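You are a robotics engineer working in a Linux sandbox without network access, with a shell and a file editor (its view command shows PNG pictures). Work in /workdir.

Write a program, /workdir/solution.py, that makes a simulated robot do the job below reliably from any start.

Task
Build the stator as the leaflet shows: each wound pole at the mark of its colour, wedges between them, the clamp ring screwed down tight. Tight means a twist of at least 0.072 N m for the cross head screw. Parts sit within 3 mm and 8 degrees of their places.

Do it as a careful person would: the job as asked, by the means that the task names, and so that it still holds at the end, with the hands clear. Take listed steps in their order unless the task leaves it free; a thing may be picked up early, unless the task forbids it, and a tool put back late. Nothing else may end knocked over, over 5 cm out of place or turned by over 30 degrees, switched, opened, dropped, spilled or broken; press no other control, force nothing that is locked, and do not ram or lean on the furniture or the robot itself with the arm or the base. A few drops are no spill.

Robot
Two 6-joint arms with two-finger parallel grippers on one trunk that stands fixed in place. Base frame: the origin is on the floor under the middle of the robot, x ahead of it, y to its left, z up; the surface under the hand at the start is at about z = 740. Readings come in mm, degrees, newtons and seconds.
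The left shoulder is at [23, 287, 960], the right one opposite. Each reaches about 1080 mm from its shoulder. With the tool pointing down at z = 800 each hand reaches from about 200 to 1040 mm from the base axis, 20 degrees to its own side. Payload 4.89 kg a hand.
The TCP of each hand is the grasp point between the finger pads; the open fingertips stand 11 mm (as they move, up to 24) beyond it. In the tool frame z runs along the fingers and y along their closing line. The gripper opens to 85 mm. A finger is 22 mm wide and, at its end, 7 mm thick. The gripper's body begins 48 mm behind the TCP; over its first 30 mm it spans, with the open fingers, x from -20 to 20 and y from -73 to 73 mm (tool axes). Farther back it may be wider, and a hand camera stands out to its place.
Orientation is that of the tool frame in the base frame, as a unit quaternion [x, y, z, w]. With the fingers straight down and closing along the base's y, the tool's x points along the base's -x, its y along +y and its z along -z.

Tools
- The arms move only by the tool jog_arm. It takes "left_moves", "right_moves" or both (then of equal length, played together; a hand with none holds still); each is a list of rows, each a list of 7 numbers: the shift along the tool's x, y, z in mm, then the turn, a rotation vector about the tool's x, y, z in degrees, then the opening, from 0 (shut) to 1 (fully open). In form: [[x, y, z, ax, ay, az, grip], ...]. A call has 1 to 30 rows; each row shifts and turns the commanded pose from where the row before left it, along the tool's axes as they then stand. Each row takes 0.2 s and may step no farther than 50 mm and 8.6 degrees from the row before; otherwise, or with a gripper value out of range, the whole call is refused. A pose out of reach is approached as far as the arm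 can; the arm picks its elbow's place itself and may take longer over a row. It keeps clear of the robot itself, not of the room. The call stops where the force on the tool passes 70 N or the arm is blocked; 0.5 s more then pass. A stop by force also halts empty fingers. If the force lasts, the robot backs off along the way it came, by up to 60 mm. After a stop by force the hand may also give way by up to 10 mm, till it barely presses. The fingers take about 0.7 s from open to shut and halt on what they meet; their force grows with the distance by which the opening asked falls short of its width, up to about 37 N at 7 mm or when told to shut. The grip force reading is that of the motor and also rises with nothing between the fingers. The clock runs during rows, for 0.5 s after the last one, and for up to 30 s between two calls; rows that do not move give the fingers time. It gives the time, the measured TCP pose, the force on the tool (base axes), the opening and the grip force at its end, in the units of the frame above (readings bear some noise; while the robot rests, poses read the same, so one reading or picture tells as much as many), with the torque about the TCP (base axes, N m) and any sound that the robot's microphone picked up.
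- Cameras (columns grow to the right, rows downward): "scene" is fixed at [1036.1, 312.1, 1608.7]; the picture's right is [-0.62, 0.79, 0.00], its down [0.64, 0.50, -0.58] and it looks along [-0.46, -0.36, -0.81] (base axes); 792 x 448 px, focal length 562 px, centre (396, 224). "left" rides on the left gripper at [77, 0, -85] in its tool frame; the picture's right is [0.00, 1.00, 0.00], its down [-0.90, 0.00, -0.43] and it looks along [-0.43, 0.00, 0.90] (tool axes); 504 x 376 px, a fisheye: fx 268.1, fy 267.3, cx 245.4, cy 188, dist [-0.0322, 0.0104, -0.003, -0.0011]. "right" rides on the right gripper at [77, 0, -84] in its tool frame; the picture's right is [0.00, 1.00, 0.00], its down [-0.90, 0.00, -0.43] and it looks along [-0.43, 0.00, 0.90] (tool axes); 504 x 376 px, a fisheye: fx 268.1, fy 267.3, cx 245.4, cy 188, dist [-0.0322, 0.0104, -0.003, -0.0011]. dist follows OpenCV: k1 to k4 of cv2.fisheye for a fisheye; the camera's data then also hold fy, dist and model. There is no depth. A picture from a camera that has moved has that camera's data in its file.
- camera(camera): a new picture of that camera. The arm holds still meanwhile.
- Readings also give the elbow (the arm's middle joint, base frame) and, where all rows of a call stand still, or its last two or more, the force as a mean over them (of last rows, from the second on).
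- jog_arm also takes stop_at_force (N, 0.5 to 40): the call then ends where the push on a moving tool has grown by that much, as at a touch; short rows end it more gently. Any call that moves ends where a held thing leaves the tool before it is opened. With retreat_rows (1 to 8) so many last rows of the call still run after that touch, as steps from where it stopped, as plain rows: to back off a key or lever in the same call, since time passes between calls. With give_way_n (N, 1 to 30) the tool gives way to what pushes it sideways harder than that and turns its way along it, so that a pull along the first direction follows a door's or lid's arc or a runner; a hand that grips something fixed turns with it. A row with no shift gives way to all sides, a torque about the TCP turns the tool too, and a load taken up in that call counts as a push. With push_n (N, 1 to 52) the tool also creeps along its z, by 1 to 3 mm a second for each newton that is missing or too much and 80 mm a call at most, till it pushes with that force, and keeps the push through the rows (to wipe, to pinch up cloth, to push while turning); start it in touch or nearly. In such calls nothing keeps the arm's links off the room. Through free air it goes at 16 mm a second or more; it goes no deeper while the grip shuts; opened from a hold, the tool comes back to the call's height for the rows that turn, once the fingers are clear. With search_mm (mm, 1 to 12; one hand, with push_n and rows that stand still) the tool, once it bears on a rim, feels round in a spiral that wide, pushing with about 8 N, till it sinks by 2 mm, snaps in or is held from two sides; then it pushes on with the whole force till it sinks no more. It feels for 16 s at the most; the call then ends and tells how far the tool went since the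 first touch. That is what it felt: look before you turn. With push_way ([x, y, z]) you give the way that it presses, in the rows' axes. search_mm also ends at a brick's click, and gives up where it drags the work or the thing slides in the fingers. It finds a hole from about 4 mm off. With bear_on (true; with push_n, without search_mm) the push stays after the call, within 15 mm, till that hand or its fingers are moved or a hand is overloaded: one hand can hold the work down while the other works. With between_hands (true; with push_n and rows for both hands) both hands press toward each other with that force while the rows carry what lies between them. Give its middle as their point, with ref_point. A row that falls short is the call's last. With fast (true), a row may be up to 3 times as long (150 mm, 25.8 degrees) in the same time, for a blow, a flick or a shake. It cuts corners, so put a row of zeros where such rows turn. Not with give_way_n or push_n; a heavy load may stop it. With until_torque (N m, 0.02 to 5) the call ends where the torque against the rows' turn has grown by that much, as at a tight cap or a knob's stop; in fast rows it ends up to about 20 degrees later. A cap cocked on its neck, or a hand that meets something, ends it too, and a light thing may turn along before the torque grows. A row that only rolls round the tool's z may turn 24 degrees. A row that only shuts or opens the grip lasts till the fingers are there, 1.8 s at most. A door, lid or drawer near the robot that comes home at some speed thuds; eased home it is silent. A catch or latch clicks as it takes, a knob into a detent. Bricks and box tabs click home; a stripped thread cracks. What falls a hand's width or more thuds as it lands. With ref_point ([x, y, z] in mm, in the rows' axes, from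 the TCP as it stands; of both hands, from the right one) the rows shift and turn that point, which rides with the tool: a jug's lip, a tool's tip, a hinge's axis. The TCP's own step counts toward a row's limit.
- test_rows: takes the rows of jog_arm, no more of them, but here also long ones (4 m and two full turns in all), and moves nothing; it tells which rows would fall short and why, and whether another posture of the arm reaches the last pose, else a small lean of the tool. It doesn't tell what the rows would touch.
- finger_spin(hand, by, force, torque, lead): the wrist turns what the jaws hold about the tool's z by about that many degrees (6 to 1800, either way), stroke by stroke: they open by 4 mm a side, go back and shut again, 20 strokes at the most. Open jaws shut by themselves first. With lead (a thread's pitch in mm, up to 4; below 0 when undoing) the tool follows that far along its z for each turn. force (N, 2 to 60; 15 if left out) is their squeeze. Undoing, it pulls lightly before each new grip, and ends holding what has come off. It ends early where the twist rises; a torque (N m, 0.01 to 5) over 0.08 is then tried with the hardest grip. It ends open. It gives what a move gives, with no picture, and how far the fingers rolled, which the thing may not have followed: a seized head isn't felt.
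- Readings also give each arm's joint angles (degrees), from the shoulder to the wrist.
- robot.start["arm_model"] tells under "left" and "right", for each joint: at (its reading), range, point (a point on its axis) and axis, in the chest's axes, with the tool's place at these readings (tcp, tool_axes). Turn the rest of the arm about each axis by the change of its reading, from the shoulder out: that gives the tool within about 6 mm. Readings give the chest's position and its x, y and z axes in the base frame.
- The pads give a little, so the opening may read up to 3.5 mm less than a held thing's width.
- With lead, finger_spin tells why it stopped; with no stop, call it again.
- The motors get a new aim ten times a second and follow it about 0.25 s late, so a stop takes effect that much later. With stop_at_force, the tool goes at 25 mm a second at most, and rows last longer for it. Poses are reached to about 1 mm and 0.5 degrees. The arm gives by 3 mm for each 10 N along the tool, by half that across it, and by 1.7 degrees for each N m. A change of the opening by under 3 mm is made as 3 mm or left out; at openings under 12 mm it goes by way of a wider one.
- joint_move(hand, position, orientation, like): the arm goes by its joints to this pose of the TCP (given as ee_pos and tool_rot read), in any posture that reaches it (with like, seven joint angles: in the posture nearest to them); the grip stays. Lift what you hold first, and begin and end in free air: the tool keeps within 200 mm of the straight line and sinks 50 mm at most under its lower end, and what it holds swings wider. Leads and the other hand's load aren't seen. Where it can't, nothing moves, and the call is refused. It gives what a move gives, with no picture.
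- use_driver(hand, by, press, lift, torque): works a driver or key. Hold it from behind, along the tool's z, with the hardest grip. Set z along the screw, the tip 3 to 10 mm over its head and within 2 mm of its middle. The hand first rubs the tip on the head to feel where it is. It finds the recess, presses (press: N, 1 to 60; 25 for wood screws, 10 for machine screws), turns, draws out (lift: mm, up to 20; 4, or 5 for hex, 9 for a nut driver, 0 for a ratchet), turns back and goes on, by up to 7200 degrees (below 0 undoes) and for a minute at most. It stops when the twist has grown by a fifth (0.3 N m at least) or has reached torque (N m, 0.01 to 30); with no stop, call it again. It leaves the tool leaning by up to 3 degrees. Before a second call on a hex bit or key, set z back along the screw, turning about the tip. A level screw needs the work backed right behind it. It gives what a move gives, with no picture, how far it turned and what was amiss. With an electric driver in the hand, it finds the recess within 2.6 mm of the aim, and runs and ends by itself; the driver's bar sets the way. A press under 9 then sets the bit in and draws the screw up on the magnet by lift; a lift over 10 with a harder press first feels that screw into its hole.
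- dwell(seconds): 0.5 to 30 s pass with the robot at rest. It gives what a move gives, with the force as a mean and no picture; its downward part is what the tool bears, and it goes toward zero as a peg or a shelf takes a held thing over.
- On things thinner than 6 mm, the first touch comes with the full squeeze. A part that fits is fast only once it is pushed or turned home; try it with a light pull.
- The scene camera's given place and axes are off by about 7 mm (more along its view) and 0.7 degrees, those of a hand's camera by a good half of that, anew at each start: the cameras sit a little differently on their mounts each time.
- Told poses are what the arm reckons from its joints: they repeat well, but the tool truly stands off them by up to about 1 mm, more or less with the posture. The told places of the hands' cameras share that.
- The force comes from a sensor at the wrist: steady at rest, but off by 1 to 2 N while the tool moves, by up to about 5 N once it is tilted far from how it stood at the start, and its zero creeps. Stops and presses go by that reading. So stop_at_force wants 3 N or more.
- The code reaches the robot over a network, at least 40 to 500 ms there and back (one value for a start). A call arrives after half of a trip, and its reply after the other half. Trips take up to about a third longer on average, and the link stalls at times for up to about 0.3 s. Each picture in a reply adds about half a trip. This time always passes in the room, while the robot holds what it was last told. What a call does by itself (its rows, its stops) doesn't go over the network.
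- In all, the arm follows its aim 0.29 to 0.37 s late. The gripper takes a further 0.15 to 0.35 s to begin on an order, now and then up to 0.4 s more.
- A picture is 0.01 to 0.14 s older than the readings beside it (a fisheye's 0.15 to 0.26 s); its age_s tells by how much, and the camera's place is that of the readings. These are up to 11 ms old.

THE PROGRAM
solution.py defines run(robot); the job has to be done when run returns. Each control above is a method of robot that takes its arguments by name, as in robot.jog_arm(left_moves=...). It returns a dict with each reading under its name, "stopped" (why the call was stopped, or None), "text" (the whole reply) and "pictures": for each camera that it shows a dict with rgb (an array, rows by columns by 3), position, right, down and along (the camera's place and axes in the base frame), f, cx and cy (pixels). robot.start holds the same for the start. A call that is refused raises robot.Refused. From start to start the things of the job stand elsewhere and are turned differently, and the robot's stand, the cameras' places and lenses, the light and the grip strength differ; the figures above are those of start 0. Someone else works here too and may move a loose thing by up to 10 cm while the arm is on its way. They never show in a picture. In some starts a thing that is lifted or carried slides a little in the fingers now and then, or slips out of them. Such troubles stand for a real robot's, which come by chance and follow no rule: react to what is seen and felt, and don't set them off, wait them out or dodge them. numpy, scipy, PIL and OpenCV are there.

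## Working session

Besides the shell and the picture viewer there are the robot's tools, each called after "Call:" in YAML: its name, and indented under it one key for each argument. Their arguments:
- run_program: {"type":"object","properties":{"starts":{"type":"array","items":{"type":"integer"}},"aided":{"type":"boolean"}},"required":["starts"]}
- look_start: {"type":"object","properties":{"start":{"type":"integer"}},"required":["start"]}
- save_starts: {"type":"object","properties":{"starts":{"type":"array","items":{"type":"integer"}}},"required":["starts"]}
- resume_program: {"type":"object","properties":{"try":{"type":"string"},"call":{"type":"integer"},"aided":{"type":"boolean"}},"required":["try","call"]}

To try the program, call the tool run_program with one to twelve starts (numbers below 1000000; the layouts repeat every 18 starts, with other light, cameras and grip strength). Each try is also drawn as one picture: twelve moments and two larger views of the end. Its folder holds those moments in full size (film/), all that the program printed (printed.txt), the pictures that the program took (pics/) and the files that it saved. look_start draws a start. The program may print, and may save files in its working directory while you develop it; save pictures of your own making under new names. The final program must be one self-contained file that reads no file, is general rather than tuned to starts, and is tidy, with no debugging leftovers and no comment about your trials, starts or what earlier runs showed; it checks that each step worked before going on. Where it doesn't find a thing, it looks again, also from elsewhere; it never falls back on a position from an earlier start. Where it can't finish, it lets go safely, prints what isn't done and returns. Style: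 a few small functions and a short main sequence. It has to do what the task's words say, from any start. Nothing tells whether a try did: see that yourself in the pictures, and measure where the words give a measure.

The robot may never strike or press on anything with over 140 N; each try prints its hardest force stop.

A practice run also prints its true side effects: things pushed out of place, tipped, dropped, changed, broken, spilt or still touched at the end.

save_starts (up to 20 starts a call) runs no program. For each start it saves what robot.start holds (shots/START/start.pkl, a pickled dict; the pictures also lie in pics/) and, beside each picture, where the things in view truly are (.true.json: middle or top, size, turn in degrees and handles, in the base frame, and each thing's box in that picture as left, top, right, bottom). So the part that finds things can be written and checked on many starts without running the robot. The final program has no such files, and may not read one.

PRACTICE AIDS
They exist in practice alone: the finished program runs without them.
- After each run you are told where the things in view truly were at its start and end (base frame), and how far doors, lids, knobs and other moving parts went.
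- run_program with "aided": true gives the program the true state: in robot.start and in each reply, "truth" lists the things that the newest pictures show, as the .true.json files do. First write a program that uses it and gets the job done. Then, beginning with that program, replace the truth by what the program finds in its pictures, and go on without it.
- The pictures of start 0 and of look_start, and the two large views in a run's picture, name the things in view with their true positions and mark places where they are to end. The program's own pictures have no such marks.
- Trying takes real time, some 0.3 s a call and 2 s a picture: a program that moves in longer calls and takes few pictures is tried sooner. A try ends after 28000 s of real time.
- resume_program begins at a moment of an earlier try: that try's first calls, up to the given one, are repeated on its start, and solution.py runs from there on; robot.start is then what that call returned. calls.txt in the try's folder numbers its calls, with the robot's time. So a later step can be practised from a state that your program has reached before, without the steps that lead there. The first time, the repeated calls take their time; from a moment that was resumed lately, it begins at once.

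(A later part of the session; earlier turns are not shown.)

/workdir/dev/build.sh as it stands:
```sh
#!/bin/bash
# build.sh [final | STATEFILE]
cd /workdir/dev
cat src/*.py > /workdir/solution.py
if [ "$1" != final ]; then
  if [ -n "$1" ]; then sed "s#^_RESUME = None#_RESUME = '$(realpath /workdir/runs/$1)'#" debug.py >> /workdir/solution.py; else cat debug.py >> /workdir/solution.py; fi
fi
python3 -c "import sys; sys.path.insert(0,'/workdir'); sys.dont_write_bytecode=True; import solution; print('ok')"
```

```bash
cd /workdir; cat dev/src/70*; cat dev/src/80*; cat dev/src/90*; cat dev/debug.py
```

```text
# ------------------------------------------------------------------ putting parts in

def approach(bench, thing, seats):
    """Brings a hand before the thing and finds its exact pose; gives the plan to follow from there."""
    kind, plan, viewer = thing.kind, None, None
    for _ in range(4):
        plan = choose_plan(bench, thing, seats)
        if plan is None:
            raise Failure(f"no hand can take the {kind.name} to its place")
        arm, before = plan.arm, backed(thing.pose @ plan.grasp.pose, 50)
        way = step_between(arm.pose, before)
        if arm is viewer and norm(way[:3]) < 20 and norm(way[3:]) < 20:
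            break
        bench.call(arm)
        arm.fingers(plan.grasp.width + kind.play)
        arm.travel(before, bench.relief())
        viewer = arm
        T, score = fit(kind.shape, thing.pose, [arm.look()], (12, 12, 0, 0, 0, kind.turn))
        if score < kind.sure:
            raise Failure(f"the {kind.name} is not where it was")
        thing.pose = T
    return plan


def take(thing, plan):
    """Grips the thing and lifts it a little; gives its pose in the tool frame."""
    arm, grasp, goal = plan.arm, plan.grasp, thing.pose @ plan.grasp.pose
    arm.fingers(grasp.width + thing.kind.play)
    arm.line(backed(goal, 25))
    arm.settle(backed(goal, 25))
    if not arm.line(goal, 3, stop_at_force=5):
        arm.settle(goal)
        arm.fingers(0)
        if -5 < arm.width - grasp.width < 3:
            arm.load = apply(inv(grasp.pose), thing.kind.shape.points)
            return inv(grasp.pose)
    arm.fingers(grasp.width + thing.kind.play)
    arm.line(backed(goal, 50))
    raise Failure(f"the fingers did not get round the {thing.kind.name}")


def check_held(arm, plan, kind):
    if arm.width < plan.grasp.width - 5.5:
        raise Failure(f"the {kind.name} slipped out of the fingers")


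def pads(arm):
    """The tool frame at the middle of the pads' ends."""
    return arm.pose @ pose((0, 0, finger_length(arm.width) - 5))


def held_as_seen(kind, arm, held, view):
    """Where the thing sits in the fingers now."""
    expected = arm.pose @ held
    T, score = fit(kind.shape, expected, [view], (8, 0, 8, 0, 12, 0), pads(arm))
    return inv(arm.pose) @ T if score > rating([view.scorer(kind.shape, expected)], expected[None])[0] + 0.08 else held


def jig_as_seen(bench, view):
    """Where the jig stands by this hand's reckoning."""
    T, score = fit(JIG.shape, bench.jig, [view], (2.5, 2.5, 0, 0, 0, 0))
    return T if score > 0.3 and gap(place(T), place(bench.jig)) < 3 else bench.jig


def insert(arm, kind, seat, held):
    """Lowers the held thing into its seat, feeling about where it catches; tells whether it is in."""
    put = seat @ inv(held)
    arm.line(moved(put, (kind.bite + 3) * UP))
    arm.settle(moved(put, (kind.bite + 3) * UP))
    for attempt in range(3):
        if attempt:
            arm.play([arm.pose] * 2, push_n=8, search_mm=2, push_way=(-arm.pose[2, :3]).tolist())
        arm.lower(arm.pose[2, 3] - put[2, 3] - (kind.drop or -3), force=8 if attempt else 4)
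        if arm.pose[2, 3] - put[2, 3] < kind.drop + 3:
            return True
    return False


def release(arm, kind, plan):
    arm.fingers(plan.grasp.width + kind.slack)
    arm.line(moved(arm.pose, 25 * UP))
    arm.line(backed(arm.pose, 25))


def is_seated(kind, seat, view):
    crown = kind.shape.between(kind.crown)
    T, score = fit(crown, seat, [view], (0, 0, 12, 0, 0, 0))
    return True


def bring(bench, thing, seats):
    """Takes a thing to one of the seats, or to a better place on the table; gives the seat it is now in."""
    kind = thing.kind
    plan = approach(bench, thing, seats)
    arm, held = plan.arm, take(thing, plan)
    staged = not any(plan.goal is seat for seat in seats)
    arm.line(moved(arm.pose, 25 * UP), 10)
    check_held(arm, plan, kind)
    arm.travel(moved(plan.goal @ plan.grasp.pose, (25 if staged else kind.entry) * UP), bench.relief(but=thing))
    for _ in range(3):
        check_held(arm, plan, kind)
        view = arm.look()
        held = held_as_seen(kind, arm, held, view)
        if staged:
            arm.line(moved(plan.goal @ inv(held), 15 * UP))
            arm.lower(22)
            break
        seat = jig_as_seen(bench, view) @ inv(bench.jig) @ plan.goal
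        if insert(arm, kind, seat, held):
            break
        arm.line(moved(seat @ inv(held), kind.entry * UP), 10)
    else:
        raise Failure(f"the {kind.name} does not go in")
    check_held(arm, plan, kind)
    release(arm, kind, plan)
    thing.pose = plan.goal
    if staged:
        return None
    if not is_seated(kind, seat, arm.look()):
        raise Failure(f"the {kind.name} does not sit in its place")
    return plan.goal


def install(bench, kind, seats):
    """Fills all the seats with parts of a kind; each seat is a list of like poses in the jig."""
    seats, failures = [[bench.jig @ T for T in seat] for seat in seats], 0
    while seats:
        try:
            thing = next((thing for thing in bench.loose if thing.kind is kind), None)
            if thing is None:
                raise Failure(f"a {kind.name} was not found")
            filled = bring(bench, thing, sum(seats, []))
        except Failure as failure:
            failures += 1
            if failures > 4:
                raise
            print(f"Looking again: {failure}.")
            bench.take_stock(bench.survey())
            continue
        if filled is not None:
            seats = [seat for seat in seats if not any(T is filled for T in seat)]
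            bench.loose.remove(thing)
            bench.fixed.append(thing)


# ------------------------------------------------------------------ screwing

HEAD = 63.0  # the height of a screw's head in the jig before it is turned
TIP = DRIVER.shape.between(0, 40)
GRIP = DRIVER.grasps[0].pose
Stroke = namedtuple("Stroke", "axis first turn")


def driver_at(tip, axis, heading):
    return moved(axis @ pose(yaw=heading), tip)


def best_stroke(arm, head, relief):
    """The lean, first heading and turn of the longest stroke that the arm can make on a screw."""
    outward = np.degrees(np.arctan2(*(head - arm.base)[1::-1]))
    headings, strokes = np.arange(-200, 201, 5), []
    for lean in (0, 2, 4, 6, 8):
        axis = pose(yaw=outward, pitch=-lean)
        tools = [driver_at(head - 5 * UP, axis, heading) @ GRIP for heading in headings]
        free = [arm.reaches(T, 2) and arm.reaches(moved(T, 20 * UP), -3) and arm.clearance(T, relief, 32) > 5 for T in tools]
        for turn in (195, 105):
            firsts = [headings[k] for k in range(turn // 5, len(free)) if all(free[k - turn // 5:k + 1])]
            if firsts:
                strokes.append((turn - 20 * lean, Stroke(axis, firsts[len(firsts) // 2], turn)))
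    return max(strokes, key=lambda pair: pair[0], default=(0, None))[1]


class Driver:
    """The screwdriver in a hand, which holds its handle from the side and above."""

    def __init__(self, bench, arm):
        self.bench, self.arm = bench, arm
        self.held = inv(GRIP)

    @property
    def tip(self):
        return place(self.arm.pose @ self.held)

    def measure(self):
        """Sees how the driver sits in the fingers."""
        arm = self.arm
        if arm.width < 20:
            raise Failure("the driver slipped out of the fingers")
        view, expected = arm.look(), arm.pose @ self.held
        pivot = moved(expected, apply(arm.pose, (0, 0, 6)) - place(expected))
        T = fit(DRIVER.shape, expected, [view], (3, 0, 6, 1.5, 5, 0), pivot)[0]
        T = fit(TIP, T, [view], (0, 0, 0, 1, 1, 0), pivot)[0]
        self.held = inv(arm.pose) @ T
        arm.load = apply(self.held, DRIVER.shape.points)
        return view

    def aim(self, tip, axis, heading):
        self.arm.line(driver_at(tip, axis, heading) @ inv(self.held))
        for _ in range(4):
            if gap(tip, self.tip) > 0.6:
                self.arm.line(moved(self.arm.pose, tip - self.tip))

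    def twist(self):
        return self.arm.read("torque")[2]

    def turn(self, head, stroke, usual, careful):
        """One stroke with the tip in the recess; tells whether the screw held against it."""
        arm, count = self.arm, int(np.ceil(stroke.turn / 8.15))
        tip, drift = np.r_[head[:2], self.tip[2]], step_between(self.held, usual)
        poses = [driver_at(tip, stroke.axis, stroke.first - stroke.turn * k / count) @ inv(self.held @ nudges(drift * k / count))
                 for k in range(1, count + 1)]
        push = dict(push_n=10, push_way=(-self.held[:3, 2]).tolist())
        if not careful:
            tight = arm.play(poses, until_torque=0.5, **push)
            self.held = usual
            return tight
        twists = [self.twist()]
        for k in range(0, count, 2):
            sunk = (self.tip[2] - tip[2]) * UP
            arm.play([moved(T, sunk) for T in poses[k:k + 2]], **push)
            twists.append(self.twist())
            if twists[-1] - min(twists[-3:]) > 0.22:
                arm.play([moved(T, sunk) for T in poses[max(0, k - 1):k + 1][::-1]])
                return True
        self.held = usual
        return False

    def swing_back(self, head, stroke):
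        """Lifts the tip off the screw and turns back to where a stroke begins."""
        arm = self.arm
        arm.line(moved(arm.pose, 14 * UP))
        axis_x = (inv(stroke.axis) @ arm.pose @ self.held)[:2, 0]
        behind = (stroke.first - np.degrees(np.arctan2(*axis_x[::-1])) + 60) % 360 - 60
        headings = stroke.first - np.linspace(behind, 0, int(abs(behind) / 8) + 2)[1:]
        arm.play([driver_at(head + 14 * UP, stroke.axis, heading) @ inv(self.held) for heading in headings])

    def drive(self, head, stroke):
        """Turns a screw till it has twice held against the driver."""
        arm, turned, holds = self.arm, 0, 0
        arm.travel(driver_at(head + 16 * UP, stroke.axis, stroke.first) @ inv(self.held), self.bench.relief(but=self.bench.driver))
        self.measure()
        usual = self.held
        while holds < 2:
            if turned > 5000:
                raise Failure("a screw does not get tight")
            top = head - min(5, 0.8 * turned / 360) * UP
            self.aim(top + 3 * UP, stroke.axis, stroke.first)
            arm.lower(11, 1.01, 3)
            holds = holds + 1 if self.turn(top, stroke, usual, holds or turned + stroke.turn > 1950) else 0
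            turned += stroke.turn - 15
            self.swing_back(top, stroke)
            self.measure()


def tighten_screws(bench):
    """Takes the driver from its stand, tightens the screws and puts it back."""
    relief, stand = bench.relief(but=bench.driver), bench.driver
    heads = [apply(bench.jig, polar(LUG_RADIUS, a, HEAD)) for a in LUG_ANGLES]
    for arm in sorted(bench.arms, key=lambda arm: gap(arm.base, place(stand.pose))):
        strokes = [best_stroke(arm, head, relief) for head in heads]
        takes = [plan for plan in (Plan(arm, grasp, stand.pose) for grasp in DRIVER.grasps)
                 if can_take(plan, stand, relief) and arm.reaches(moved(stand.pose @ plan.grasp.pose, 90 * UP), 3)]
        if takes and all(strokes):
            break
    else:
        raise Failure("no hand can work the driver")
    plan = min(takes, key=lambda plan: np.abs(arm.posture(stand.pose @ plan.grasp.pose)[0][4:]).sum())
    bench.call(arm)
    arm.fingers(60)
    arm.travel(backed(stand.pose @ plan.grasp.pose, 80), bench.relief())
    T, score = fit(DRIVER.shape.between(55), stand.pose, [arm.look()], (8, 8, 0, 0, 0, 0))
    stand.pose = T
    take(stand, plan)
    driver = Driver(bench, arm)
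    arm.line(moved(arm.pose, 88 * UP), 10)
    driver.measure()
    home = arm.pose @ driver.held
    for head, stroke in zip(heads, strokes):
        driver.drive(head, stroke)
    arm.travel(home @ inv(driver.held), relief)
    driver.measure()
    arm.settle(moved(home, -25 * UP) @ inv(driver.held))
    arm.lower(68)
    arm.fingers(60)
    arm.line(backed(arm.pose, 80))


# ------------------------------------------------------------------ the job

def run(robot):
    bench = Bench(robot)
    try:
        bench.explore()
        for kind, seats in steps():
            install(bench, kind, seats)
        tighten_screws(bench)
    except Failure as failure:
        print(f"Not done: {failure}.")
    for arm in bench.arms:
        bench.park(arm)


# ================================================================== DEBUG
import pickle as _pk, sys as _sys, os as _os, traceback as _tb
_D = dict(shots=0, calls=0, t=0, truth=None)
def _r(x, n=1): return np.round(np.asarray(x, float), n).tolist()
def _who(depth=2):
    f = _sys._getframe(depth); names = []
    while f and len(names) < 2:
        n = f.f_code.co_name
        if not n.startswith(('_', '<')) and n not in ('play', 'line'): names.append(n)
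        f = f.f_back
    return '/'.join(names[::-1])
def _log(*a):
    with open('log.txt', 'a') as f: print(f"[{_D['calls']} {_D['t']:.0f}s]", *a, file=f)
class _Robot:
    def __init__(s, robot): s.robot = robot; s.start = robot.start; s.Refused = robot.Refused
    def __getattr__(s, name):
        def call(**kw):
            r = getattr(s.robot, name)(**kw); _D['calls'] += 1; _D['t'] = r.get('time', _D['t'])
            if r.get('truth'): _D['truth'] = r['truth']
            if name != 'camera':
                n = 'left' if 'left_moves' in kw else 'right'; rows = kw.get(n + '_moves', [])
                opts = {k: v for k, v in kw.items() if k in ('push_n', 'search_mm', 'stop_at_force', 'until_torque')}
                extra = {k: v for k, v in r.items() if not k.startswith(('left', 'right', 'chest', 'text', 'time', 'truth', 'pictures', 'stopped', 'arm_model', 'stops so'))}
                _log('  mv', _who(), n[0], len(rows), opts or '', r[n + '_ee_pos'], 'F', r[n + '_contact_force'], 'Mz', r[n + '_torque'][2], 'w', r[n + '_gripper_width'], (r['stopped'] or '')[:110], extra or '')
            else: _D['pic'] = r['pictures'][kw['camera']]
            return r
        return call
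_look = Arm.look
def _look2(self):
    v = _look(self); v.n = _D['shots']; _D['shots'] += 1
    p = dict(_D['pic']); p.update(tag=_who(), hand=self.name, T=self.pose, width=self.width, truth=_D['truth'], mount=self.mount, n=v.n, call=_D['calls'])
    with open('shots.pk', 'ab') as f: _pk.dump(p, f)
    return v
Arm.look = _look2
_fit = fit
def _true_near(T, shape):
    c = apply(T, (shape.points.min(0) + shape.points.max(0)) / 2)
    L = [t for t in _D['truth'] or [] if norm(np.array(t['centre']) - c) < 22]
    t = min(L, key=lambda t: norm(np.array(t['centre']) - c), default=None)
    return '' if t is None else f"| true {t['name'][:9]} d{_r(np.array(t['centre']) - c)} yaw {t['yaw']} tilt {t['tilt']} z {t['foot_top_z']}"
def fit(shape, T, views, spans, pivot=None, grain=1.0):
    R, s = _fit(shape, T, views, spans, pivot, grain); who = _who()
    if 'calibrate' not in who:
        P = pose(place(T)) if pivot is None else pivot
        d = step_between(np.eye(4), inv(P) @ R @ inv(T) @ P); s0 = rating([v.scorer(shape, T) for v in views], T[None])[0]
        name = next((k.name for k in (*PARTS, JIG, DRIVER, LEAFLET) if k.shape is shape), '')
        _log('FIT', who, name, 'pic', [v.n for v in views], f'{s0:.2f}->{s:.2f}', 'd', _r(d), 'at', _r(place(R)), round(float(np.degrees(np.arctan2(R[1, 0], R[0, 0])))), _true_near(R, shape) if 'sightings' not in who else '')
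        with open('fits.pk', 'ab') as f: _pk.dump(dict(who=who, name=name, pics=[v.n for v in views], T=T, R=R, s=s, s0=s0, spans=spans, pivot=pivot, edges=shape.edges, spots=shape.spots, boxes=shape.boxes, mount=views[0].arm.mount), f)
    return R, s
_calibrate = calibrate
def calibrate(views, jig):
    jig = _calibrate(views, jig)
    _log('CAL', _r(place(jig)), _r(np.degrees(np.arctan2(jig[1, 0], jig[0, 0])), 2), {a.name: _r(step_between(np.eye(4), a.mount), 2) for a in {v.arm for v in views}})
    return jig
_choose = choose_plan
def choose_plan(bench, thing, seats):
    p = _choose(bench, thing, seats)
    _log('PLAN', thing.kind.name, _r(place(thing.pose), 0), p and (p.arm.name, p.grasp.cost, _r(place(p.goal), 0), _r(p.arm.posture(thing.pose @ p.grasp.pose)[0], 0)))
    return p
_finit = Failure.__init__
def _finit2(s, *a): _finit(s, *a); _log('FAILURE', *a)
Failure.__init__ = _finit2
_KINDS = {k.name: k for k in (*PARTS, JIG, DRIVER, LEAFLET)}
def _checkpoint(bench, tag):
    st = dict(jig=bench.jig, fixed=[(t.kind.name, t.pose) for t in bench.fixed], loose=[(t.kind.name, t.pose) for t in bench.loose], layers={0: bench.chart.layer(0)},
              arms=[(a.mount, a.opening) for a in bench.arms], surveys=bench.surveys, D={k: _D[k] for k in ('calls', 'shots')})
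    _pk.dump(st, open(f"state{_D['calls']}.pkl", 'wb')); _log('STATE', tag)
_bring = bring
def bring(bench, thing, seats):
    _checkpoint(bench, thing.kind.name); return _bring(bench, thing, seats)
_tighten = tighten_screws
def tighten_screws(bench):
    _checkpoint(bench, 'driver')
    if not _os.path.exists('/workdir/dev/NODRIVER'): return _tighten(bench)
_RESUME = None
if _RESUME:
    def _explore(bench):
        st = _pk.load(open(_RESUME, 'rb')); bench.jig = st['jig']; bench.surveys = st['surveys']; _D.update(st['D'])
        bench.fixed, bench.loose = ([Thing(_KINDS[n], T) for n, T in st[k]] for k in ('fixed', 'loose'))
        bench.driver = [t for t in bench.fixed if t.kind is DRIVER][0]; bench.chart = Chart([]); bench.chart.layers = st['layers']
        for a, (m, o) in zip(bench.arms, st['arms']): a.mount, a.opening = m, o
    Bench.explore = _explore
    _install = install
    def install(bench, kind, seats):
        _install(bench, kind, [s for s in seats if not any(t.kind is kind and norm(place(t.pose) - place(bench.jig @ s[0])) < 5 for t in bench.fixed)])
_run = run
def run(robot):
    try: _run(_Robot(robot))
    except Exception: _log(_tb.format_exc()); raise
    _log('END')
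```

```bash
cd /workdir; cat dev/lib.py; ls runs; dev/build.sh
```

```text
import glob,sys,types,time
sys.path.insert(0,'/workdir/dev')
from data import survey,truths,jig as truejig
from geo import save,tile
def load(upto='99'):
    src=''.join(open(f).read() for f in sorted(glob.glob('/workdir/dev/src/*.py')) if f.split('/')[-1][:2]<=upto)
    open('/tmp/sol_lib.py','w').write(src)
    sys.path.insert(0,'/tmp'); import sol_lib; return sol_lib
class FakeArm:
    def __init__(s):
        import numpy as np; s.mount=np.eye(4)
def views(S,shots,arms=None):
    arms=arms or {'left':FakeArm(),'right':FakeArm()}; out=[]
    for p in shots:
        if 'T' not in p:
            import numpy as np
            R=np.array([p['right'],p['down'],p['along']]).T@np.array([[0,1,0],[-.903,0,-.43],[-.43,0,.903]]); T=np.eye(4); T[:3,:3]=R; T[:3,3]=p['position']-R@[77,0,-84.5]; p['T']=T; p['width']=85
        a=arms[p['hand']]; a.pose=p['T']; a.width=p['width']; v=S.View(p,a); v.rgb=p['rgb']; v.p=p; out.append(v)
    return out
def overlay(S,v,shape,T,half=40,sc=4,text=''):
    import numpy as np,cv2
    rate=v.scorer(shape,T); cl={n:c.cell_contents for n,c in zip(rate.__code__.co_freevars,rate.__closure__)}
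    c=v.pixels(shape.edges[:,:3].mean(0),T); c=np.round(c)
    M=np.array([[sc,0,-(c[0]-half)*sc],[0,sc,-(c[1]-half)*sc]],float)
    im=cv2.warpAffine(v.rgb,M,(2*half*sc,2*half*sc),flags=cv2.INTER_CUBIC)
    im=np.clip(im*(100/np.median(v.rgb[:200])),0,255).astype(np.uint8)
    for u in v.pixels(cl['edges'][:,:3],T): cv2.circle(im,tuple(np.round(M@[*u,1]).astype(int).tolist()),1,(0,255,255),-1)
    cv2.putText(im,text,(3,14),0,0.5,(255,255,255)); return im

class FakeRobot:
    def __init__(s):
        s.start={'left_ee_pos':[350,400,1150],'right_ee_pos':[350,-400,1150],'left_tool_rot':[0,1,0,0],'right_tool_rot':[0,1,0,0],'left_gripper_width':0,'right_gripper_width':0}
def setpose(a,T,w=None):
    from scipy.spatial.transform import Rotation
    a.reading=dict(a.reading); a.reading[a.name+'_ee_pos']=T[:3,3].tolist(); a.reading[a.name+'_tool_rot']=Rotation.from_matrix(T[:3,:3]).as_quat().tolist()
    if w is not None: a.reading[a.name+'_gripper_width']=w
def bviews(S,bench,shots):
    out=[]
    for p in shots:
        a=[a for a in bench.arms if a.name==p['hand']][0]; keep=a.reading; setpose(a,p['T'],p['width']); v=S.View(p,a); v.rgb=p['rgb']; v.p=p; out.append(v); a.reading=keep
    return out
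def yawof(T):
    import numpy as np; return round(float(np.degrees(np.arctan2(T[1,0],T[0,0]))),1)
002_start4
003_start1
004_start1
005_start1
006_start1
007_start1
008_start1
009_start1
010_start1
011_start1
012_start1
013_start1
014_start1
015_start1
016_start1
017_start1
018_start0
018_start1
018_start10
018_start11
018_start2
018_start3
018_start4
018_start5
018_start6
018_start7
018_start8
018_start9
019_start12
019_start13
019_start14
019_start15
019_start16
019_start17
ok
```

Call:
run_program:
  starts: [1]
  aided: true

```text
start 1: the program ran to its end; ended at 1022 s after 514 calls; force stops 0; side effects: st wedge on the floor; st wedge is still touched; picture: runs/020_start1/film.png
truly, at the start (base frame, mm): insulating disc middle [818.0, -200.0, 749.0], turned 121.0 degrees; red wound pole middle [754.0, 17.0, 768.0], turned -112.0 degrees; yellow wound pole middle [802.0, -80.0, 768.0], turned -70.0 degrees; blue wound pole middle [950.0, -95.0, 768.0], turned -57.0 degrees; red wound pole middle [862.0, -67.0, 768.0], turned -67.0 degrees; yellow wound pole middle [743.0, 95.0, 768.0], turned -119.0 degrees; blue wound pole middle [920.0, 66.0, 768.0], turned -103.0 degrees; slot wedge middle [500.0, 6.0, 771.0], turned -90.0 degrees; slot wedge middle [450.0, 6.0, 771.0], turned -90.0 degrees; slot wedge middle [400.0, 6.0, 771.0], turned -90.0 degrees; slot wedge middle [500.0, -44.0, 771.0], turned -90.0 degrees; slot wedge middle [450.0, -44.0, 771.0], turned -90.0 degrees; slot wedge middle [400.0, -44.0, 771.0], turned -90.0 degrees; clamp ring middle [453.0, -192.0, 745.0], turned -114.0 degrees; cross head screw middle [506.0, 75.0, 753.0], turned -180.0 degrees; cross head screw middle [470.0, 75.0, 753.0], turned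 -180.0 degrees
truly, at the end (base frame, mm): insulating disc middle [660.0, -115.0, 757.0], turned 119.0 degrees; red wound pole middle [618.0, -115.0, 778.0], turned -180.0 degrees; yellow wound pole middle [640.0, -151.0, 778.0], turned -121.0 degrees; blue wound pole middle [639.0, -78.0, 778.0], turned 120.0 degrees; red wound pole middle [702.0, -115.0, 778.0], turned 1.0 degrees; yellow wound pole middle [681.0, -78.0, 778.0], turned 61.0 degrees; blue wound pole middle [681.0, -151.0, 778.0], turned -59.0 degrees; slot wedge middle [351.0, 400.0, 1115.0], turned 90.0 degrees; slot wedge middle [661.0, -159.0, 777.0], turned -89.0 degrees; slot wedge middle [623.0, -136.0, 777.0], turned -150.0 degrees; slot wedge middle [621.0, -93.0, 777.0], turned 151.0 degrees; slot wedge middle [-48.0, -559.0, 5.0], turned -136.0 degrees; slot wedge middle [698.0, -136.0, 777.0], turned -30.0 degrees; clamp ring middle [453.0, -192.0, 745.0], turned -114.0 degrees
Looking again: the wedge does not go in.
Looking again: the wedge does not go in.
Looking again: a wedge was not found.
Looking again: no hand can take the wedge to its place.
Not done: no hand can take the wedge to its place.
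```

```bash
cd /workdir; ls runs/020_start1; grep -v ' mv ' runs/020_start1/log.txt | grep -v sightings | cut -c1-260
```

```text
calls.txt
film
film.png
fits.pk
log.txt
pics
printed.txt
shots.pk
solution.py
state109.pkl
state137.pkl
state165.pkl
state193.pkl
state215.pkl
state243.pkl
state308.pkl
state337.pkl
state35.pkl
state403.pkl
state431.pkl
state457.pkl
state500.pkl
state514.pkl
state57.pkl
state83.pkl
[16 22s] FIT explore/find_fixtures jig pic [4] 0.66->0.70 d [-0.4, 0.7, 0.0, 0.0, 0.0, 0.2] at [657.6, -119.3, 740.0] 0 
[16 22s] CAL [653.6, -118.4, 740.0] 0.02 {'right': [0.77, -1.81, 0.69, 0.42, -0.04, 0.19], 'left': [-0.78, 0.95, 3.6, -0.06, -0.23, 0.22]}
[16 22s] FIT explore/find_fixtures leaflet pic [4, 5, 2] 0.35->0.69 d [53.1, -5.2, 0.0, 0.0, 0.0, -5.3] at [706.8, -343.5, 740.0] -5 
[16 22s] FIT explore/find_fixtures leaflet pic [4, 5, 2] 0.68->0.68 d [-0.2, 0.3, 0.0, 0.0, 0.0, 0.1] at [706.7, -343.2, 740.0] -5 
[35 62s] CAL [660.1, -115.4, 740.0] 0.1 {'right': [1.54, 0.5, 1.5, -0.06, 0.2, 0.22], 'left': [-0.36, 3.46, 2.52, -0.44, 0.23, 0.15]}
[35 62s] STATE disc
[35 62s] PLAN disc [819.0, -200.0, 740.0] ('right', 0.0, [660.0, -115.0, 748.0], [6.0, 679.0, 768.0, 0.0, 0.0, 114.0])
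[39 82s] FIT bring/approach disc pic [12] 0.72->0.81 d [-0.6, -0.6, 0.0, 0.0, 0.0, 0.0] at [818.1, -200.4, 740.0] 0 | true insulatin d[-0.1, 0.4, 0.0] yaw 121.0 tilt 0 z [740.0, 758.0]
[39 82s] PLAN disc [818.0, -200.0, 740.0] ('right', 0.0, [660.0, -115.0, 748.0], [6.0, 678.0, 768.0, 0.0, 0.0, 114.0])
[47 93s] FIT bring/held_as_seen disc pic [13] 0.69->0.78 d [0.4, 0.0, -1.3, 0.0, -0.1, 0.0] at [659.4, -116.2, 806.9] 0 | true insulatin d[-0.5, 1.2, -0.9] yaw 121.0 tilt 0 z [805.0, 824.0]
[47 93s] FIT bring/jig_as_seen jig pic [13] 0.56->0.59 d [-0.5, 0.2, 0.0, 0.0, 0.0, 0.0] at [659.6, -115.2, 740.0] 0 
[57 125s] FIT bring/is_seated  pic [14] 0.66->0.72 d [0.0, 0.0, 1.4, 0.0, 0.0, 0.0] at [659.6, -115.2, 749.4] 0 | true insulatin d[0.4, 1.2, -1.4] yaw 119.0 tilt 0 z [748.0, 766.0]
[57 125s] STATE red pole
[57 125s] PLAN red pole [755.0, 19.0, 740.0] ('right', 0, [619.0, -115.0, 750.0], [23.0, 711.0, 810.0, 0.0, 0.0, 134.0])
[61 130s] FIT bring/approach red pole pic [15] 0.48->0.53 d [-0.3, -0.8, 0.0, 0.0, 0.0, 2.1] at [754.4, 17.7, 740.0] -111 | true red wound d[0.1, 0.6, -0.2] yaw -112.0 tilt 0 z [740.0, 797.0]
[61 130s] PLAN red pole [754.0, 18.0, 740.0] ('right', 0, [619.0, -115.0, 750.0], [23.0, 710.0, 810.0, 0.0, 0.0, 136.0])
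[74 147s] FIT bring/held_as_seen red pole pic [16] 0.53->0.55 d [-1.2, -0.0, 1.0, 0.0, 2.0, -0.0] at [619.3, -115.9, 817.6] -180 | true red wound d[0.1, 0.0, 1.2] yaw -180.0 tilt 0 z [819.0, 876.0]
[74 147s] FIT bring/jig_as_seen jig pic [16] 0.61->0.64 d [-0.1, -0.5, 0.0, 0.0, 0.0, 0.0] at [660.0, -115.9, 740.0] 0 | true insulatin d[0.0, 1.9, -11.0] yaw 119.0 tilt 0 z [748.0, 766.0]
[83 161s] FIT bring/is_seated  pic [17] 0.40->0.44 d [0.0, 0.0, 1.6, 0.0, 0.0, 0.0] at [618.9, -116.0, 751.6] -180 
[83 161s] STATE red pole
[83 161s] PLAN red pole [862.0, -67.0, 740.0] ('right', 0, [701.0, -115.0, 750.0], [15.0, 766.0, 810.0, -0.0, 0.0, 7.0])
[87 166s] FIT bring/approach red pole pic [18] 0.55->0.56 d [-0.1, -0.3, 0.0, 0.0, 0.0, 0.8] at [861.8, -66.8, 740.0] -67 | true red wound d[-0.4, 1.0, -0.2] yaw -67.0 tilt 0 z [740.0, 797.0]
[87 166s] PLAN red pole [862.0, -67.0, 740.0] ('right', 0, [701.0, -115.0, 750.0], [15.0, 766.0, 810.0, -0.0, 0.0, 8.0])
[100 183s] FIT bring/held_as_seen red pole pic [19] 0.52->0.56 d [-0.9, -0.0, -0.8, 0.0, -0.5, 0.0] at [701.8, -113.5, 819.1] 0 | true red wound d[-0.0, -0.2, -0.4] yaw 0.0 tilt 0 z [818.0, 875.0]
[100 183s] FIT bring/jig_as_seen jig pic [19] 0.61->0.62 d [-0.3, 0.1, 0.0, 0.0, 0.0, 0.0] at [659.7, -115.3, 740.0] 0 | true insulatin d[0.3, 1.3, -11.0] yaw 119.0 tilt 0 z [748.0, 766.0]
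[109 198s] FIT bring/is_seated  pic [20] 0.49->0.50 d [0.0, 0.0, 0.7, 0.0, 0.0, 0.0] at [700.8, -115.2, 750.7] 0 
[109 198s] STATE yellow pole
[109 198s] PLAN yellow pole [801.0, -79.0, 740.0] ('right', 0, [640.0, -151.0, 750.0], [15.0, 705.0, 810.0, -0.0, 0.0, 4.0])
[113 203s] FIT bring/approach yellow pole pic [21] 0.50->0.53 d [0.3, -0.4, 0.0, 0.0, 0.0, 0.4] at [801.7, -79.3, 740.0] -70 | true yellow wo d[-0.2, 0.5, -0.2] yaw -70.0 tilt 0 z [740.0, 797.0]
[113 203s] PLAN yellow pole [802.0, -79.0, 740.0] ('right', 0, [640.0, -151.0, 750.0], [15.0, 705.0, 810.0, -0.0, 0.0, 5.0])
[126 219s] FIT bring/held_as_seen yellow pole pic [22] 0.38->0.40 d [1.0, 0.0, -0.7, 0.0, -0.5, 0.0] at [639.8, -151.1, 819.0] -120 | true yellow wo d[1.1, -0.1, -1.2] yaw -120.0 tilt 0 z [818.0, 875.0]
[126 219s] FIT bring/jig_as_seen jig pic [22] 0.55->0.60 d [0.7, 0.3, 0.0, 0.0, 0.0, 0.0] at [660.8, -115.1, 740.0] 0 | true insulatin d[-0.8, 1.1, -11.0] yaw 119.0 tilt 0 z [748.0, 766.0]
[137 252s] FIT bring/is_seated  pic [23] 0.45->0.45 d [0.0, 0.0, -0.2, 0.0, 0.0, -0.0] at [640.3, -150.7, 749.8] -120 | true yellow wo d[-0.2, -0.1, -21.8] yaw -121.0 tilt 0 z [750.0, 807.0]
[137 252s] STATE yellow pole
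[137 252s] PLAN yellow pole [743.0, 96.0, 740.0] ('right', 0, [681.0, -80.0, 750.0], [28.0, 746.0, 810.0, -0.0, -0.0, -57.0])
[141 257s] FIT bring/approach yellow pole pic [24] 0.41->0.50 d [0.6, -1.0, 0.0, 0.0, 0.0, -0.4] at [744.0, 95.3, 740.0] -119 | true yellow wo d[-0.4, 0.8, -0.2] yaw -119.0 tilt 0 z [740.0, 797.0]
[141 257s] PLAN yellow pole [744.0, 95.0, 740.0] ('right', 0, [681.0, -80.0, 750.0], [28.0, 746.0, 810.0, -0.0, -0.0, -57.0])
[154 276s] FIT bring/held_as_seen yellow pole pic [25] 0.52->0.55 d [-0.8, 0.0, 0.4, -0.0, 2.2, 0.0] at [681.1, -80.2, 817.7] 60 | true yellow wo d[0.2, 0.6, 0.0] yaw 60.0 tilt 1 z [818.0, 875.0]
[154 276s] FIT bring/jig_as_seen jig pic [25] 0.57->0.61 d [-0.3, -0.7, 0.0, 0.0, 0.0, 0.0] at [659.7, -116.1, 740.0] 0 | true insulatin d[0.3, 2.1, -11.0] yaw 119.0 tilt 0 z [748.0, 766.0]
[165 309s] FIT bring/is_seated  pic [26] 0.52->0.53 d [0.0, -0.0, 0.6, 0.0, 0.0, -0.0] at [680.2, -80.5, 750.6] 60 
[165 309s] STATE blue pole
[165 309s] PLAN blue pole [921.0, 68.0, 740.0] ('left', 15, [681.0, -151.0, 750.0], [-14.0, 759.0, 813.0, -15.0, 0.0, 1.0])
[171 323s] FIT bring/approach blue pole pic [27] 0.27->0.47 d [-0.8, -1.6, 0.0, 0.0, 0.0, -1.3] at [920.0, 66.6, 740.0] -104 | true blue woun d[0.3, 0.7, -0.2] yaw -103.0 tilt 0 z [740.0, 797.0]
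[171 323s] PLAN blue pole [920.0, 67.0, 740.0] ('left', 15, [681.0, -151.0, 750.0], [-14.0, 758.0, 813.0, -15.0, -0.0, -0.0])
[184 340s] FIT bring/held_as_seen blue pole pic [28] 0.36->0.37 d [-3.7, -0.0, 4.2, 0.0, 4.1, 0.0] at [680.9, -150.2, 816.3] -60 | true blue woun d[-2.4, -1.6, 3.6] yaw -60.0 tilt 1 z [819.0, 877.0]
[184 340s] FIT bring/jig_as_seen jig pic [28] 0.48->0.62 d [-1.1, -1.0, 0.0, 0.0, 0.0, 0.0] at [659.0, -116.4, 740.0] 0 | true insulatin d[1.0, 2.4, -11.0] yaw 119.0 tilt 0 z [748.0, 766.0]
[193 359s] FIT bring/is_seated  pic [29] 0.29->0.39 d [0.0, 0.0, 1.8, 0.0, 0.0, -0.0] at [679.6, -151.9, 751.8] -60 
[193 359s] STATE blue pole
[193 359s] PLAN blue pole [950.0, -94.0, 740.0] ('left', 57, [600.0, 107.0, 740.0], [-16.0, 777.0, 811.0, -37.0, -27.0, 149.0])
[197 365s] FIT bring/approach blue pole pic [30] 0.33->0.56 d [-1.6, 0.5, 0.0, 0.0, 0.0, -0.8] at [948.4, -93.1, 740.0] -57 | true blue woun d[0.8, -0.7, -0.2] yaw -57.0 tilt 0 z [740.0, 797.0]
[197 365s] PLAN blue pole [948.0, -93.0, 740.0] ('left', 57, [600.0, 107.0, 740.0], [-16.0, 777.0, 811.0, -37.0, -28.0, 148.0])
[210 382s] FIT bring/held_as_seen blue pole pic [31] 0.50->0.52 d [-0.7, 0.0, -0.5, -0.0, 2.0, -0.0] at [602.0, 106.7, 765.4] -30 | true blue woun d[0.8, -0.4, -0.7] yaw -29.0 tilt 1 z [764.0, 822.0]
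[215 391s] STATE blue pole
[215 391s] PLAN blue pole [600.0, 107.0, 740.0] ('left', 0, [639.0, -80.0, 750.0], [-18.0, 510.0, 810.0, -0.0, 0.0, 78.0])
[219 397s] FIT bring/approach blue pole pic [32] 0.40->0.51 d [0.1, -1.1, 0.0, 0.0, 0.0, -0.4] at [600.2, 105.6, 740.0] -30 | true blue woun d[0.6, 1.1, -0.2] yaw -30.0 tilt 0 z [740.0, 797.0]
[219 397s] PLAN blue pole [600.0, 106.0, 740.0] ('left', 0, [639.0, -80.0, 750.0], [-18.0, 511.0, 810.0, -0.0, 0.0, 77.0])
[232 417s] FIT bring/held_as_seen blue pole pic [33] 0.30->0.44 d [-5.2, -0.0, 7.5, -0.0, 1.3, 0.0] at [637.1, -81.8, 810.7] 120 | true blue woun d[3.0, 1.0, 3.1] yaw 120.0 tilt 0 z [814.0, 871.0]
[232 417s] FIT bring/jig_as_seen jig pic [33] 0.58->0.58 d [0.0, -0.3, 0.0, 0.0, 0.0, 0.0] at [660.1, -115.7, 740.0] 0 | true insulatin d[-0.1, 1.7, -11.0] yaw 119.0 tilt 0 z [748.0, 766.0]
[243 438s] FIT bring/is_seated  pic [34] 0.33->0.37 d [0.0, -0.0, 1.7, 0.0, 0.0, 0.0] at [639.4, -80.2, 751.7] 120 
[243 438s] STATE wedge
[243 438s] PLAN wedge [499.0, 6.0, 744.0] ('left', 0.0, [660.0, -159.0, 750.0], [-31.0, 489.0, 811.0, 0.0, -0.0, -142.0])
[247 443s] FIT bring/approach wedge pic [35] 0.48->0.65 d [0.5, -0.3, 0.0, 0.0, 0.0, -7.6] at [499.7, 5.4, 744.0] -90 | true slot wedg d[0.3, 0.6, -7.5] yaw -90.0 tilt 0 z [744.0, 799.0]
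[247 443s] PLAN wedge [500.0, 5.0, 744.0] ('left', 0.0, [660.0, -159.0, 750.0], [-31.0, 489.0, 811.0, 0.0, -0.0, -149.0])
[260 459s] FIT bring/held_as_seen wedge pic [36] 0.40->0.56 d [3.9, -0.0, -3.1, 0.0, 4.7, -0.0] at [667.0, -160.8, 821.7] -90 | true slot wedg d[-4.2, -0.4, -10.1] yaw -90.0 tilt 0 z [818.0, 873.0]
[260 459s] FIT bring/jig_as_seen jig pic [36] 0.57->0.60 d [0.3, -0.4, 0.0, 0.0, 0.0, 0.0] at [660.4, -115.8, 740.0] 0 | true insulatin d[-0.4, 1.8, -11.0] yaw 119.0 tilt 0 z [748.0, 766.0]
[271 504s] FIT bring/held_as_seen wedge pic [37] 0.34->0.56 d [-0.9, 0.0, -2.9, -0.0, -3.2, 0.0] at [655.9, -159.2, 820.3] -90 | true slot wedg d[-5.1, 0.2, -9.8] yaw -90.0 tilt 9 z [817.0, 874.0]
[271 504s] FIT bring/jig_as_seen jig pic [37] 0.58->0.60 d [-0.5, 0.0, 0.0, 0.0, 0.0, 0.0] at [659.6, -115.4, 740.0] 0 | true insulatin d[0.4, 0.4, -11.0] yaw 119.0 tilt 0 z [748.0, 766.0]
[282 550s] FIT bring/held_as_seen wedge pic [38] 0.46->0.55 d [0.2, 0.0, -1.0, -0.0, 0.9, -0.0] at [659.9, -157.9, 818.8] -90 | true slot wedg d[-4.7, 0.2, -9.3] yaw -90.0 tilt 4 z [815.0, 872.0]
[282 550s] FIT bring/jig_as_seen jig pic [38] 0.61->0.62 d [-0.2, -0.1, 0.0, 0.0, 0.0, 0.0] at [659.9, -115.5, 740.0] 0 | true insulatin d[0.1, 0.5, -11.0] yaw 119.0 tilt 0 z [748.0, 766.0]
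[292 595s] FAILURE the wedge does not go in
[308 619s] STATE wedge
[308 619s] PLAN wedge [453.0, 3.0, 744.0] ('right', 0.0, [622.0, -93.0, 750.0], [34.0, 462.0, 811.0, -0.0, 0.0, 22.0])
[312 630s] FIT bring/approach wedge pic [45] 0.37->0.63 d [-2.6, 1.4, 0.0, 0.0, 0.0, 124.6] at [449.9, 4.6, 744.0] -90 | true slot wedg d[0.1, 1.4, -7.5] yaw -90.0 tilt 0 z [744.0, 799.0]
[312 630s] PLAN wedge [450.0, 5.0, 744.0] ('right', 0.0, [660.0, -159.0, 750.0], [34.0, 461.0, 811.0, -0.0, -0.0, -34.0])
[315 634s] FIT bring/approach wedge pic [46] 0.57->0.61 d [-0.1, 0.5, 0.0, 0.0, 0.0, 0.6] at [449.9, 5.1, 744.0] -89 | true slot wedg d[0.1, 0.9, -7.5] yaw -90.0 tilt 0 z [744.0, 799.0]
[315 634s] PLAN wedge [450.0, 5.0, 744.0] ('right', 0.0, [660.0, -159.0, 750.0], [34.0, 461.0, 811.0, -0.0, -0.0, -34.0])
[328 650s] FIT bring/held_as_seen wedge pic [47] 0.55->0.58 d [1.3, 0.0, -0.8, 0.0, 4.9, 0.0] at [654.7, -160.2, 818.6] -90 | true slot wedg d[2.4, 0.4, -7.9] yaw -91.0 tilt 0 z [817.0, 872.0]
[328 650s] FIT bring/jig_as_seen jig pic [47] 0.57->0.57 d [0.0, -0.2, 0.0, 0.0, 0.0, 0.0] at [660.1, -115.6, 740.0] 0 | true insulatin d[-0.1, 0.6, -11.0] yaw 119.0 tilt 0 z [748.0, 766.0]
[337 662s] FIT bring/is_seated  pic [48] 0.55->0.56 d [0.0, 0.0, 0.7, 0.0, 0.0, 0.0] at [660.1, -159.6, 750.7] -90 
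[337 662s] STATE wedge
[337 662s] PLAN wedge [453.0, -48.0, 744.0] ('right', 0.0, [622.0, -93.0, 750.0], [29.0, 425.0, 811.0, -0.0, 0.0, 20.0])
[341 667s] FIT bring/approach wedge pic [49] 0.41->0.61 d [-3.2, 2.2, 0.0, 0.0, 0.0, 132.3] at [449.7, -45.3, 744.0] -89 | true slot wedg d[0.3, 1.3, -7.5] yaw -90.0 tilt 0 z [744.0, 799.0]
[341 667s] PLAN wedge [450.0, -45.0, 744.0] ('right', 0.0, [622.0, -137.0, 750.0], [30.0, 424.0, 811.0, -0.0, -0.0, -28.0])
[344 670s] FIT bring/approach wedge pic [50] 0.57->0.59 d [0.2, 0.3, 0.0, 0.0, 0.0, -0.6] at [449.9, -45.1, 744.0] -89 | true slot wedg d[0.1, 1.1, -7.5] yaw -90.0 tilt 0 z [744.0, 799.0]
[344 670s] PLAN wedge [450.0, -45.0, 744.0] ('right', 0.0, [622.0, -137.0, 750.0], [30.0, 424.0, 811.0, -0.0, -0.0, -29.0])
[355 685s] FIT bring/held_as_seen wedge pic [51] 0.45->0.59 d [4.0, 0.0, -4.9, -0.0, 5.2, -0.0] at [617.9, -129.3, 822.4] -150 | true slot wedg d[2.5, -4.9, -11.7] yaw -150.0 tilt 0 z [817.0, 872.0]
[355 685s] FIT bring/jig_as_seen jig pic [51] 0.54->0.56 d [0.4, -0.3, 0.0, 0.0, 0.0, 0.0] at [660.5, -115.7, 740.0] 0 | true insulatin d[-0.5, 0.7, -11.0] yaw 119.0 tilt 0 z [748.0, 766.0]
[366 729s] FIT bring/held_as_seen wedge pic [52] 0.48->0.59 d [-2.6, 0.0, 2.6, -0.0, 4.3, -0.0] at [621.7, -137.1, 815.4] -150 | true slot wedg d[1.7, -2.6, -7.8] yaw -150.0 tilt 3 z [814.0, 870.0]
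[366 729s] FIT bring/jig_as_seen jig pic [52] 0.57->0.57 d [0.0, 0.2, 0.0, 0.0, 0.0, 0.0] at [660.1, -115.2, 740.0] 0 | true insulatin d[-0.1, 0.2, -11.0] yaw 119.0 tilt 0 z [748.0, 766.0]
[377 775s] FIT bring/held_as_seen wedge pic [53] 0.52->0.57 d [-0.8, 0.0, -1.4, 0.0, -3.8, 0.0] at [622.8, -141.7, 818.8] -150 | true slot wedg d[1.0, -1.3, -7.2] yaw -150.0 tilt 6 z [817.0, 874.0]
[377 775s] FIT bring/jig_as_seen jig pic [53] 0.57->0.57 d [0.1, 0.2, 0.0, 0.0, 0.0, 0.0] at [660.1, -115.2, 740.0] 0 | true insulatin d[-0.1, 0.2, -11.0] yaw 119.0 tilt 0 z [748.0, 766.0]
[387 820s] FAILURE the wedge does not go in
[403 848s] STATE wedge
[403 848s] PLAN wedge [401.0, 5.0, 744.0] ('right', 0.0, [622.0, -137.0, 750.0], [37.0, 428.0, 811.0, -0.0, -0.0, -34.0])
[407 859s] FIT bring/approach wedge pic [60] 0.54->0.59 d [-0.7, -0.3, 0.0, 0.0, 0.0, -2.4] at [399.8, 5.0, 744.0] -90 | true slot wedg d[0.2, 1.0, -7.5] yaw -90.0 tilt 0 z [744.0, 799.0]
[407 859s] PLAN wedge [400.0, 5.0, 744.0] ('right', 0.0, [622.0, -137.0, 750.0], [37.0, 428.0, 811.0, -0.0, -0.0, -37.0])
[420 875s] FIT bring/held_as_seen wedge pic [61] 0.54->0.60 d [0.8, 0.0, 0.3, -0.0, 7.0, -0.0] at [619.5, -131.7, 817.9] -150 | true slot wedg d[1.4, -2.5, -7.2] yaw -150.0 tilt 1 z [817.0, 872.0]
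[420 875s] FIT bring/jig_as_seen jig pic [61] 0.53->0.56 d [0.7, -0.3, 0.0, 0.0, 0.0, 0.0] at [660.8, -115.7, 740.0] 0 | true insulatin d[-0.8, 0.7, -11.0] yaw 119.0 tilt 0 z [748.0, 766.0]
[431 898s] FIT bring/is_seated  pic [62] 0.53->0.55 d [-0.0, 0.0, -1.1, 0.0, 0.0, -0.0] at [622.7, -137.8, 748.9] -150 
[431 898s] STATE wedge
[431 898s] PLAN wedge [400.0, -45.0, 744.0] ('right', 0.0, [698.0, -137.0, 750.0], [32.0, 388.0, 811.0, -0.0, -0.0, -32.0])
[435 903s] FIT bring/approach wedge pic [63] 0.57->0.61 d [-0.2, 0.4, 0.0, 0.0, 0.0, -0.6] at [399.8, -44.9, 744.0] -90 | true slot wedg d[0.2, 0.9, -7.5] yaw -90.0 tilt 0 z [744.0, 799.0]
[435 903s] PLAN wedge [400.0, -45.0, 744.0] ('right', 0.0, [698.0, -137.0, 750.0], [33.0, 388.0, 811.0, -0.0, -0.0, -32.0])
[448 920s] FIT bring/held_as_seen wedge pic [64] 0.56->0.59 d [-2.3, -0.0, 2.6, 0.0, 1.6, -0.0] at [698.8, -135.8, 815.0] -30 | true slot wedg d[-0.3, -0.8, -4.4] yaw -29.0 tilt 1 z [817.0, 873.0]
[448 920s] FIT bring/jig_as_seen jig pic [64] 0.54->0.56 d [0.4, -0.4, 0.0, 0.0, 0.0, 0.0] at [660.5, -115.8, 740.0] 0 | true insulatin d[-0.5, 0.8, -11.0] yaw 119.0 tilt 0 z [748.0, 766.0]
[457 933s] FIT bring/is_seated  pic [65] 0.52->0.53 d [-0.0, 0.0, 0.8, 0.0, 0.0, -0.0] at [698.6, -137.7, 750.8] -30 
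[457 933s] STATE wedge
[457 933s] PLAN wedge [500.0, -45.0, 744.0] ('right', 0.0, [622.0, -93.0, 750.0], [27.0, 463.0, 811.0, -0.0, -0.0, -26.0])
[461 938s] FIT bring/approach wedge pic [66] 0.54->0.58 d [-0.1, -0.4, 0.0, 0.0, 0.0, -0.6] at [500.1, -45.1, 744.0] -90 | true slot wedg d[-0.1, 1.1, -7.5] yaw -90.0 tilt 0 z [744.0, 799.0]
[461 938s] PLAN wedge [500.0, -45.0, 744.0] ('right', 0.0, [622.0, -93.0, 750.0], [27.0, 463.0, 811.0, -0.0, -0.0, -27.0])
[474 956s] FIT bring/held_as_seen wedge pic [67] 0.55->0.58 d [1.2, 0.0, -0.7, 0.0, 5.7, -0.0] at [625.2, -87.5, 818.5] 150 | true slot wedg d[-1.4, -2.5, -7.8] yaw 150.0 tilt 0 z [817.0, 872.0]
[474 956s] FIT bring/jig_as_seen jig pic [67] 0.54->0.58 d [0.5, -0.6, 0.0, 0.0, 0.0, 0.0] at [660.6, -116.0, 740.0] 0 | true insulatin d[-0.6, 1.0, -11.0] yaw 119.0 tilt 0 z [748.0, 766.0]
[483 968s] FIT bring/is_seated  pic [68] 0.41->0.43 d [-0.0, 0.0, 0.8, 0.0, 0.0, 0.0] at [622.4, -94.1, 750.8] 150 
[483 968s] FAILURE a wedge was not found
[500 997s] STATE wedge
[500 997s] PLAN wedge [599.0, 185.0, 744.0] None
[500 997s] FAILURE no hand can take the wedge to its place
[514 1022s] STATE wedge
[514 1022s] PLAN wedge [563.0, 256.0, 744.0] None
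[514 1022s] FAILURE no hand can take the wedge to its place
[514 1022s] END
```

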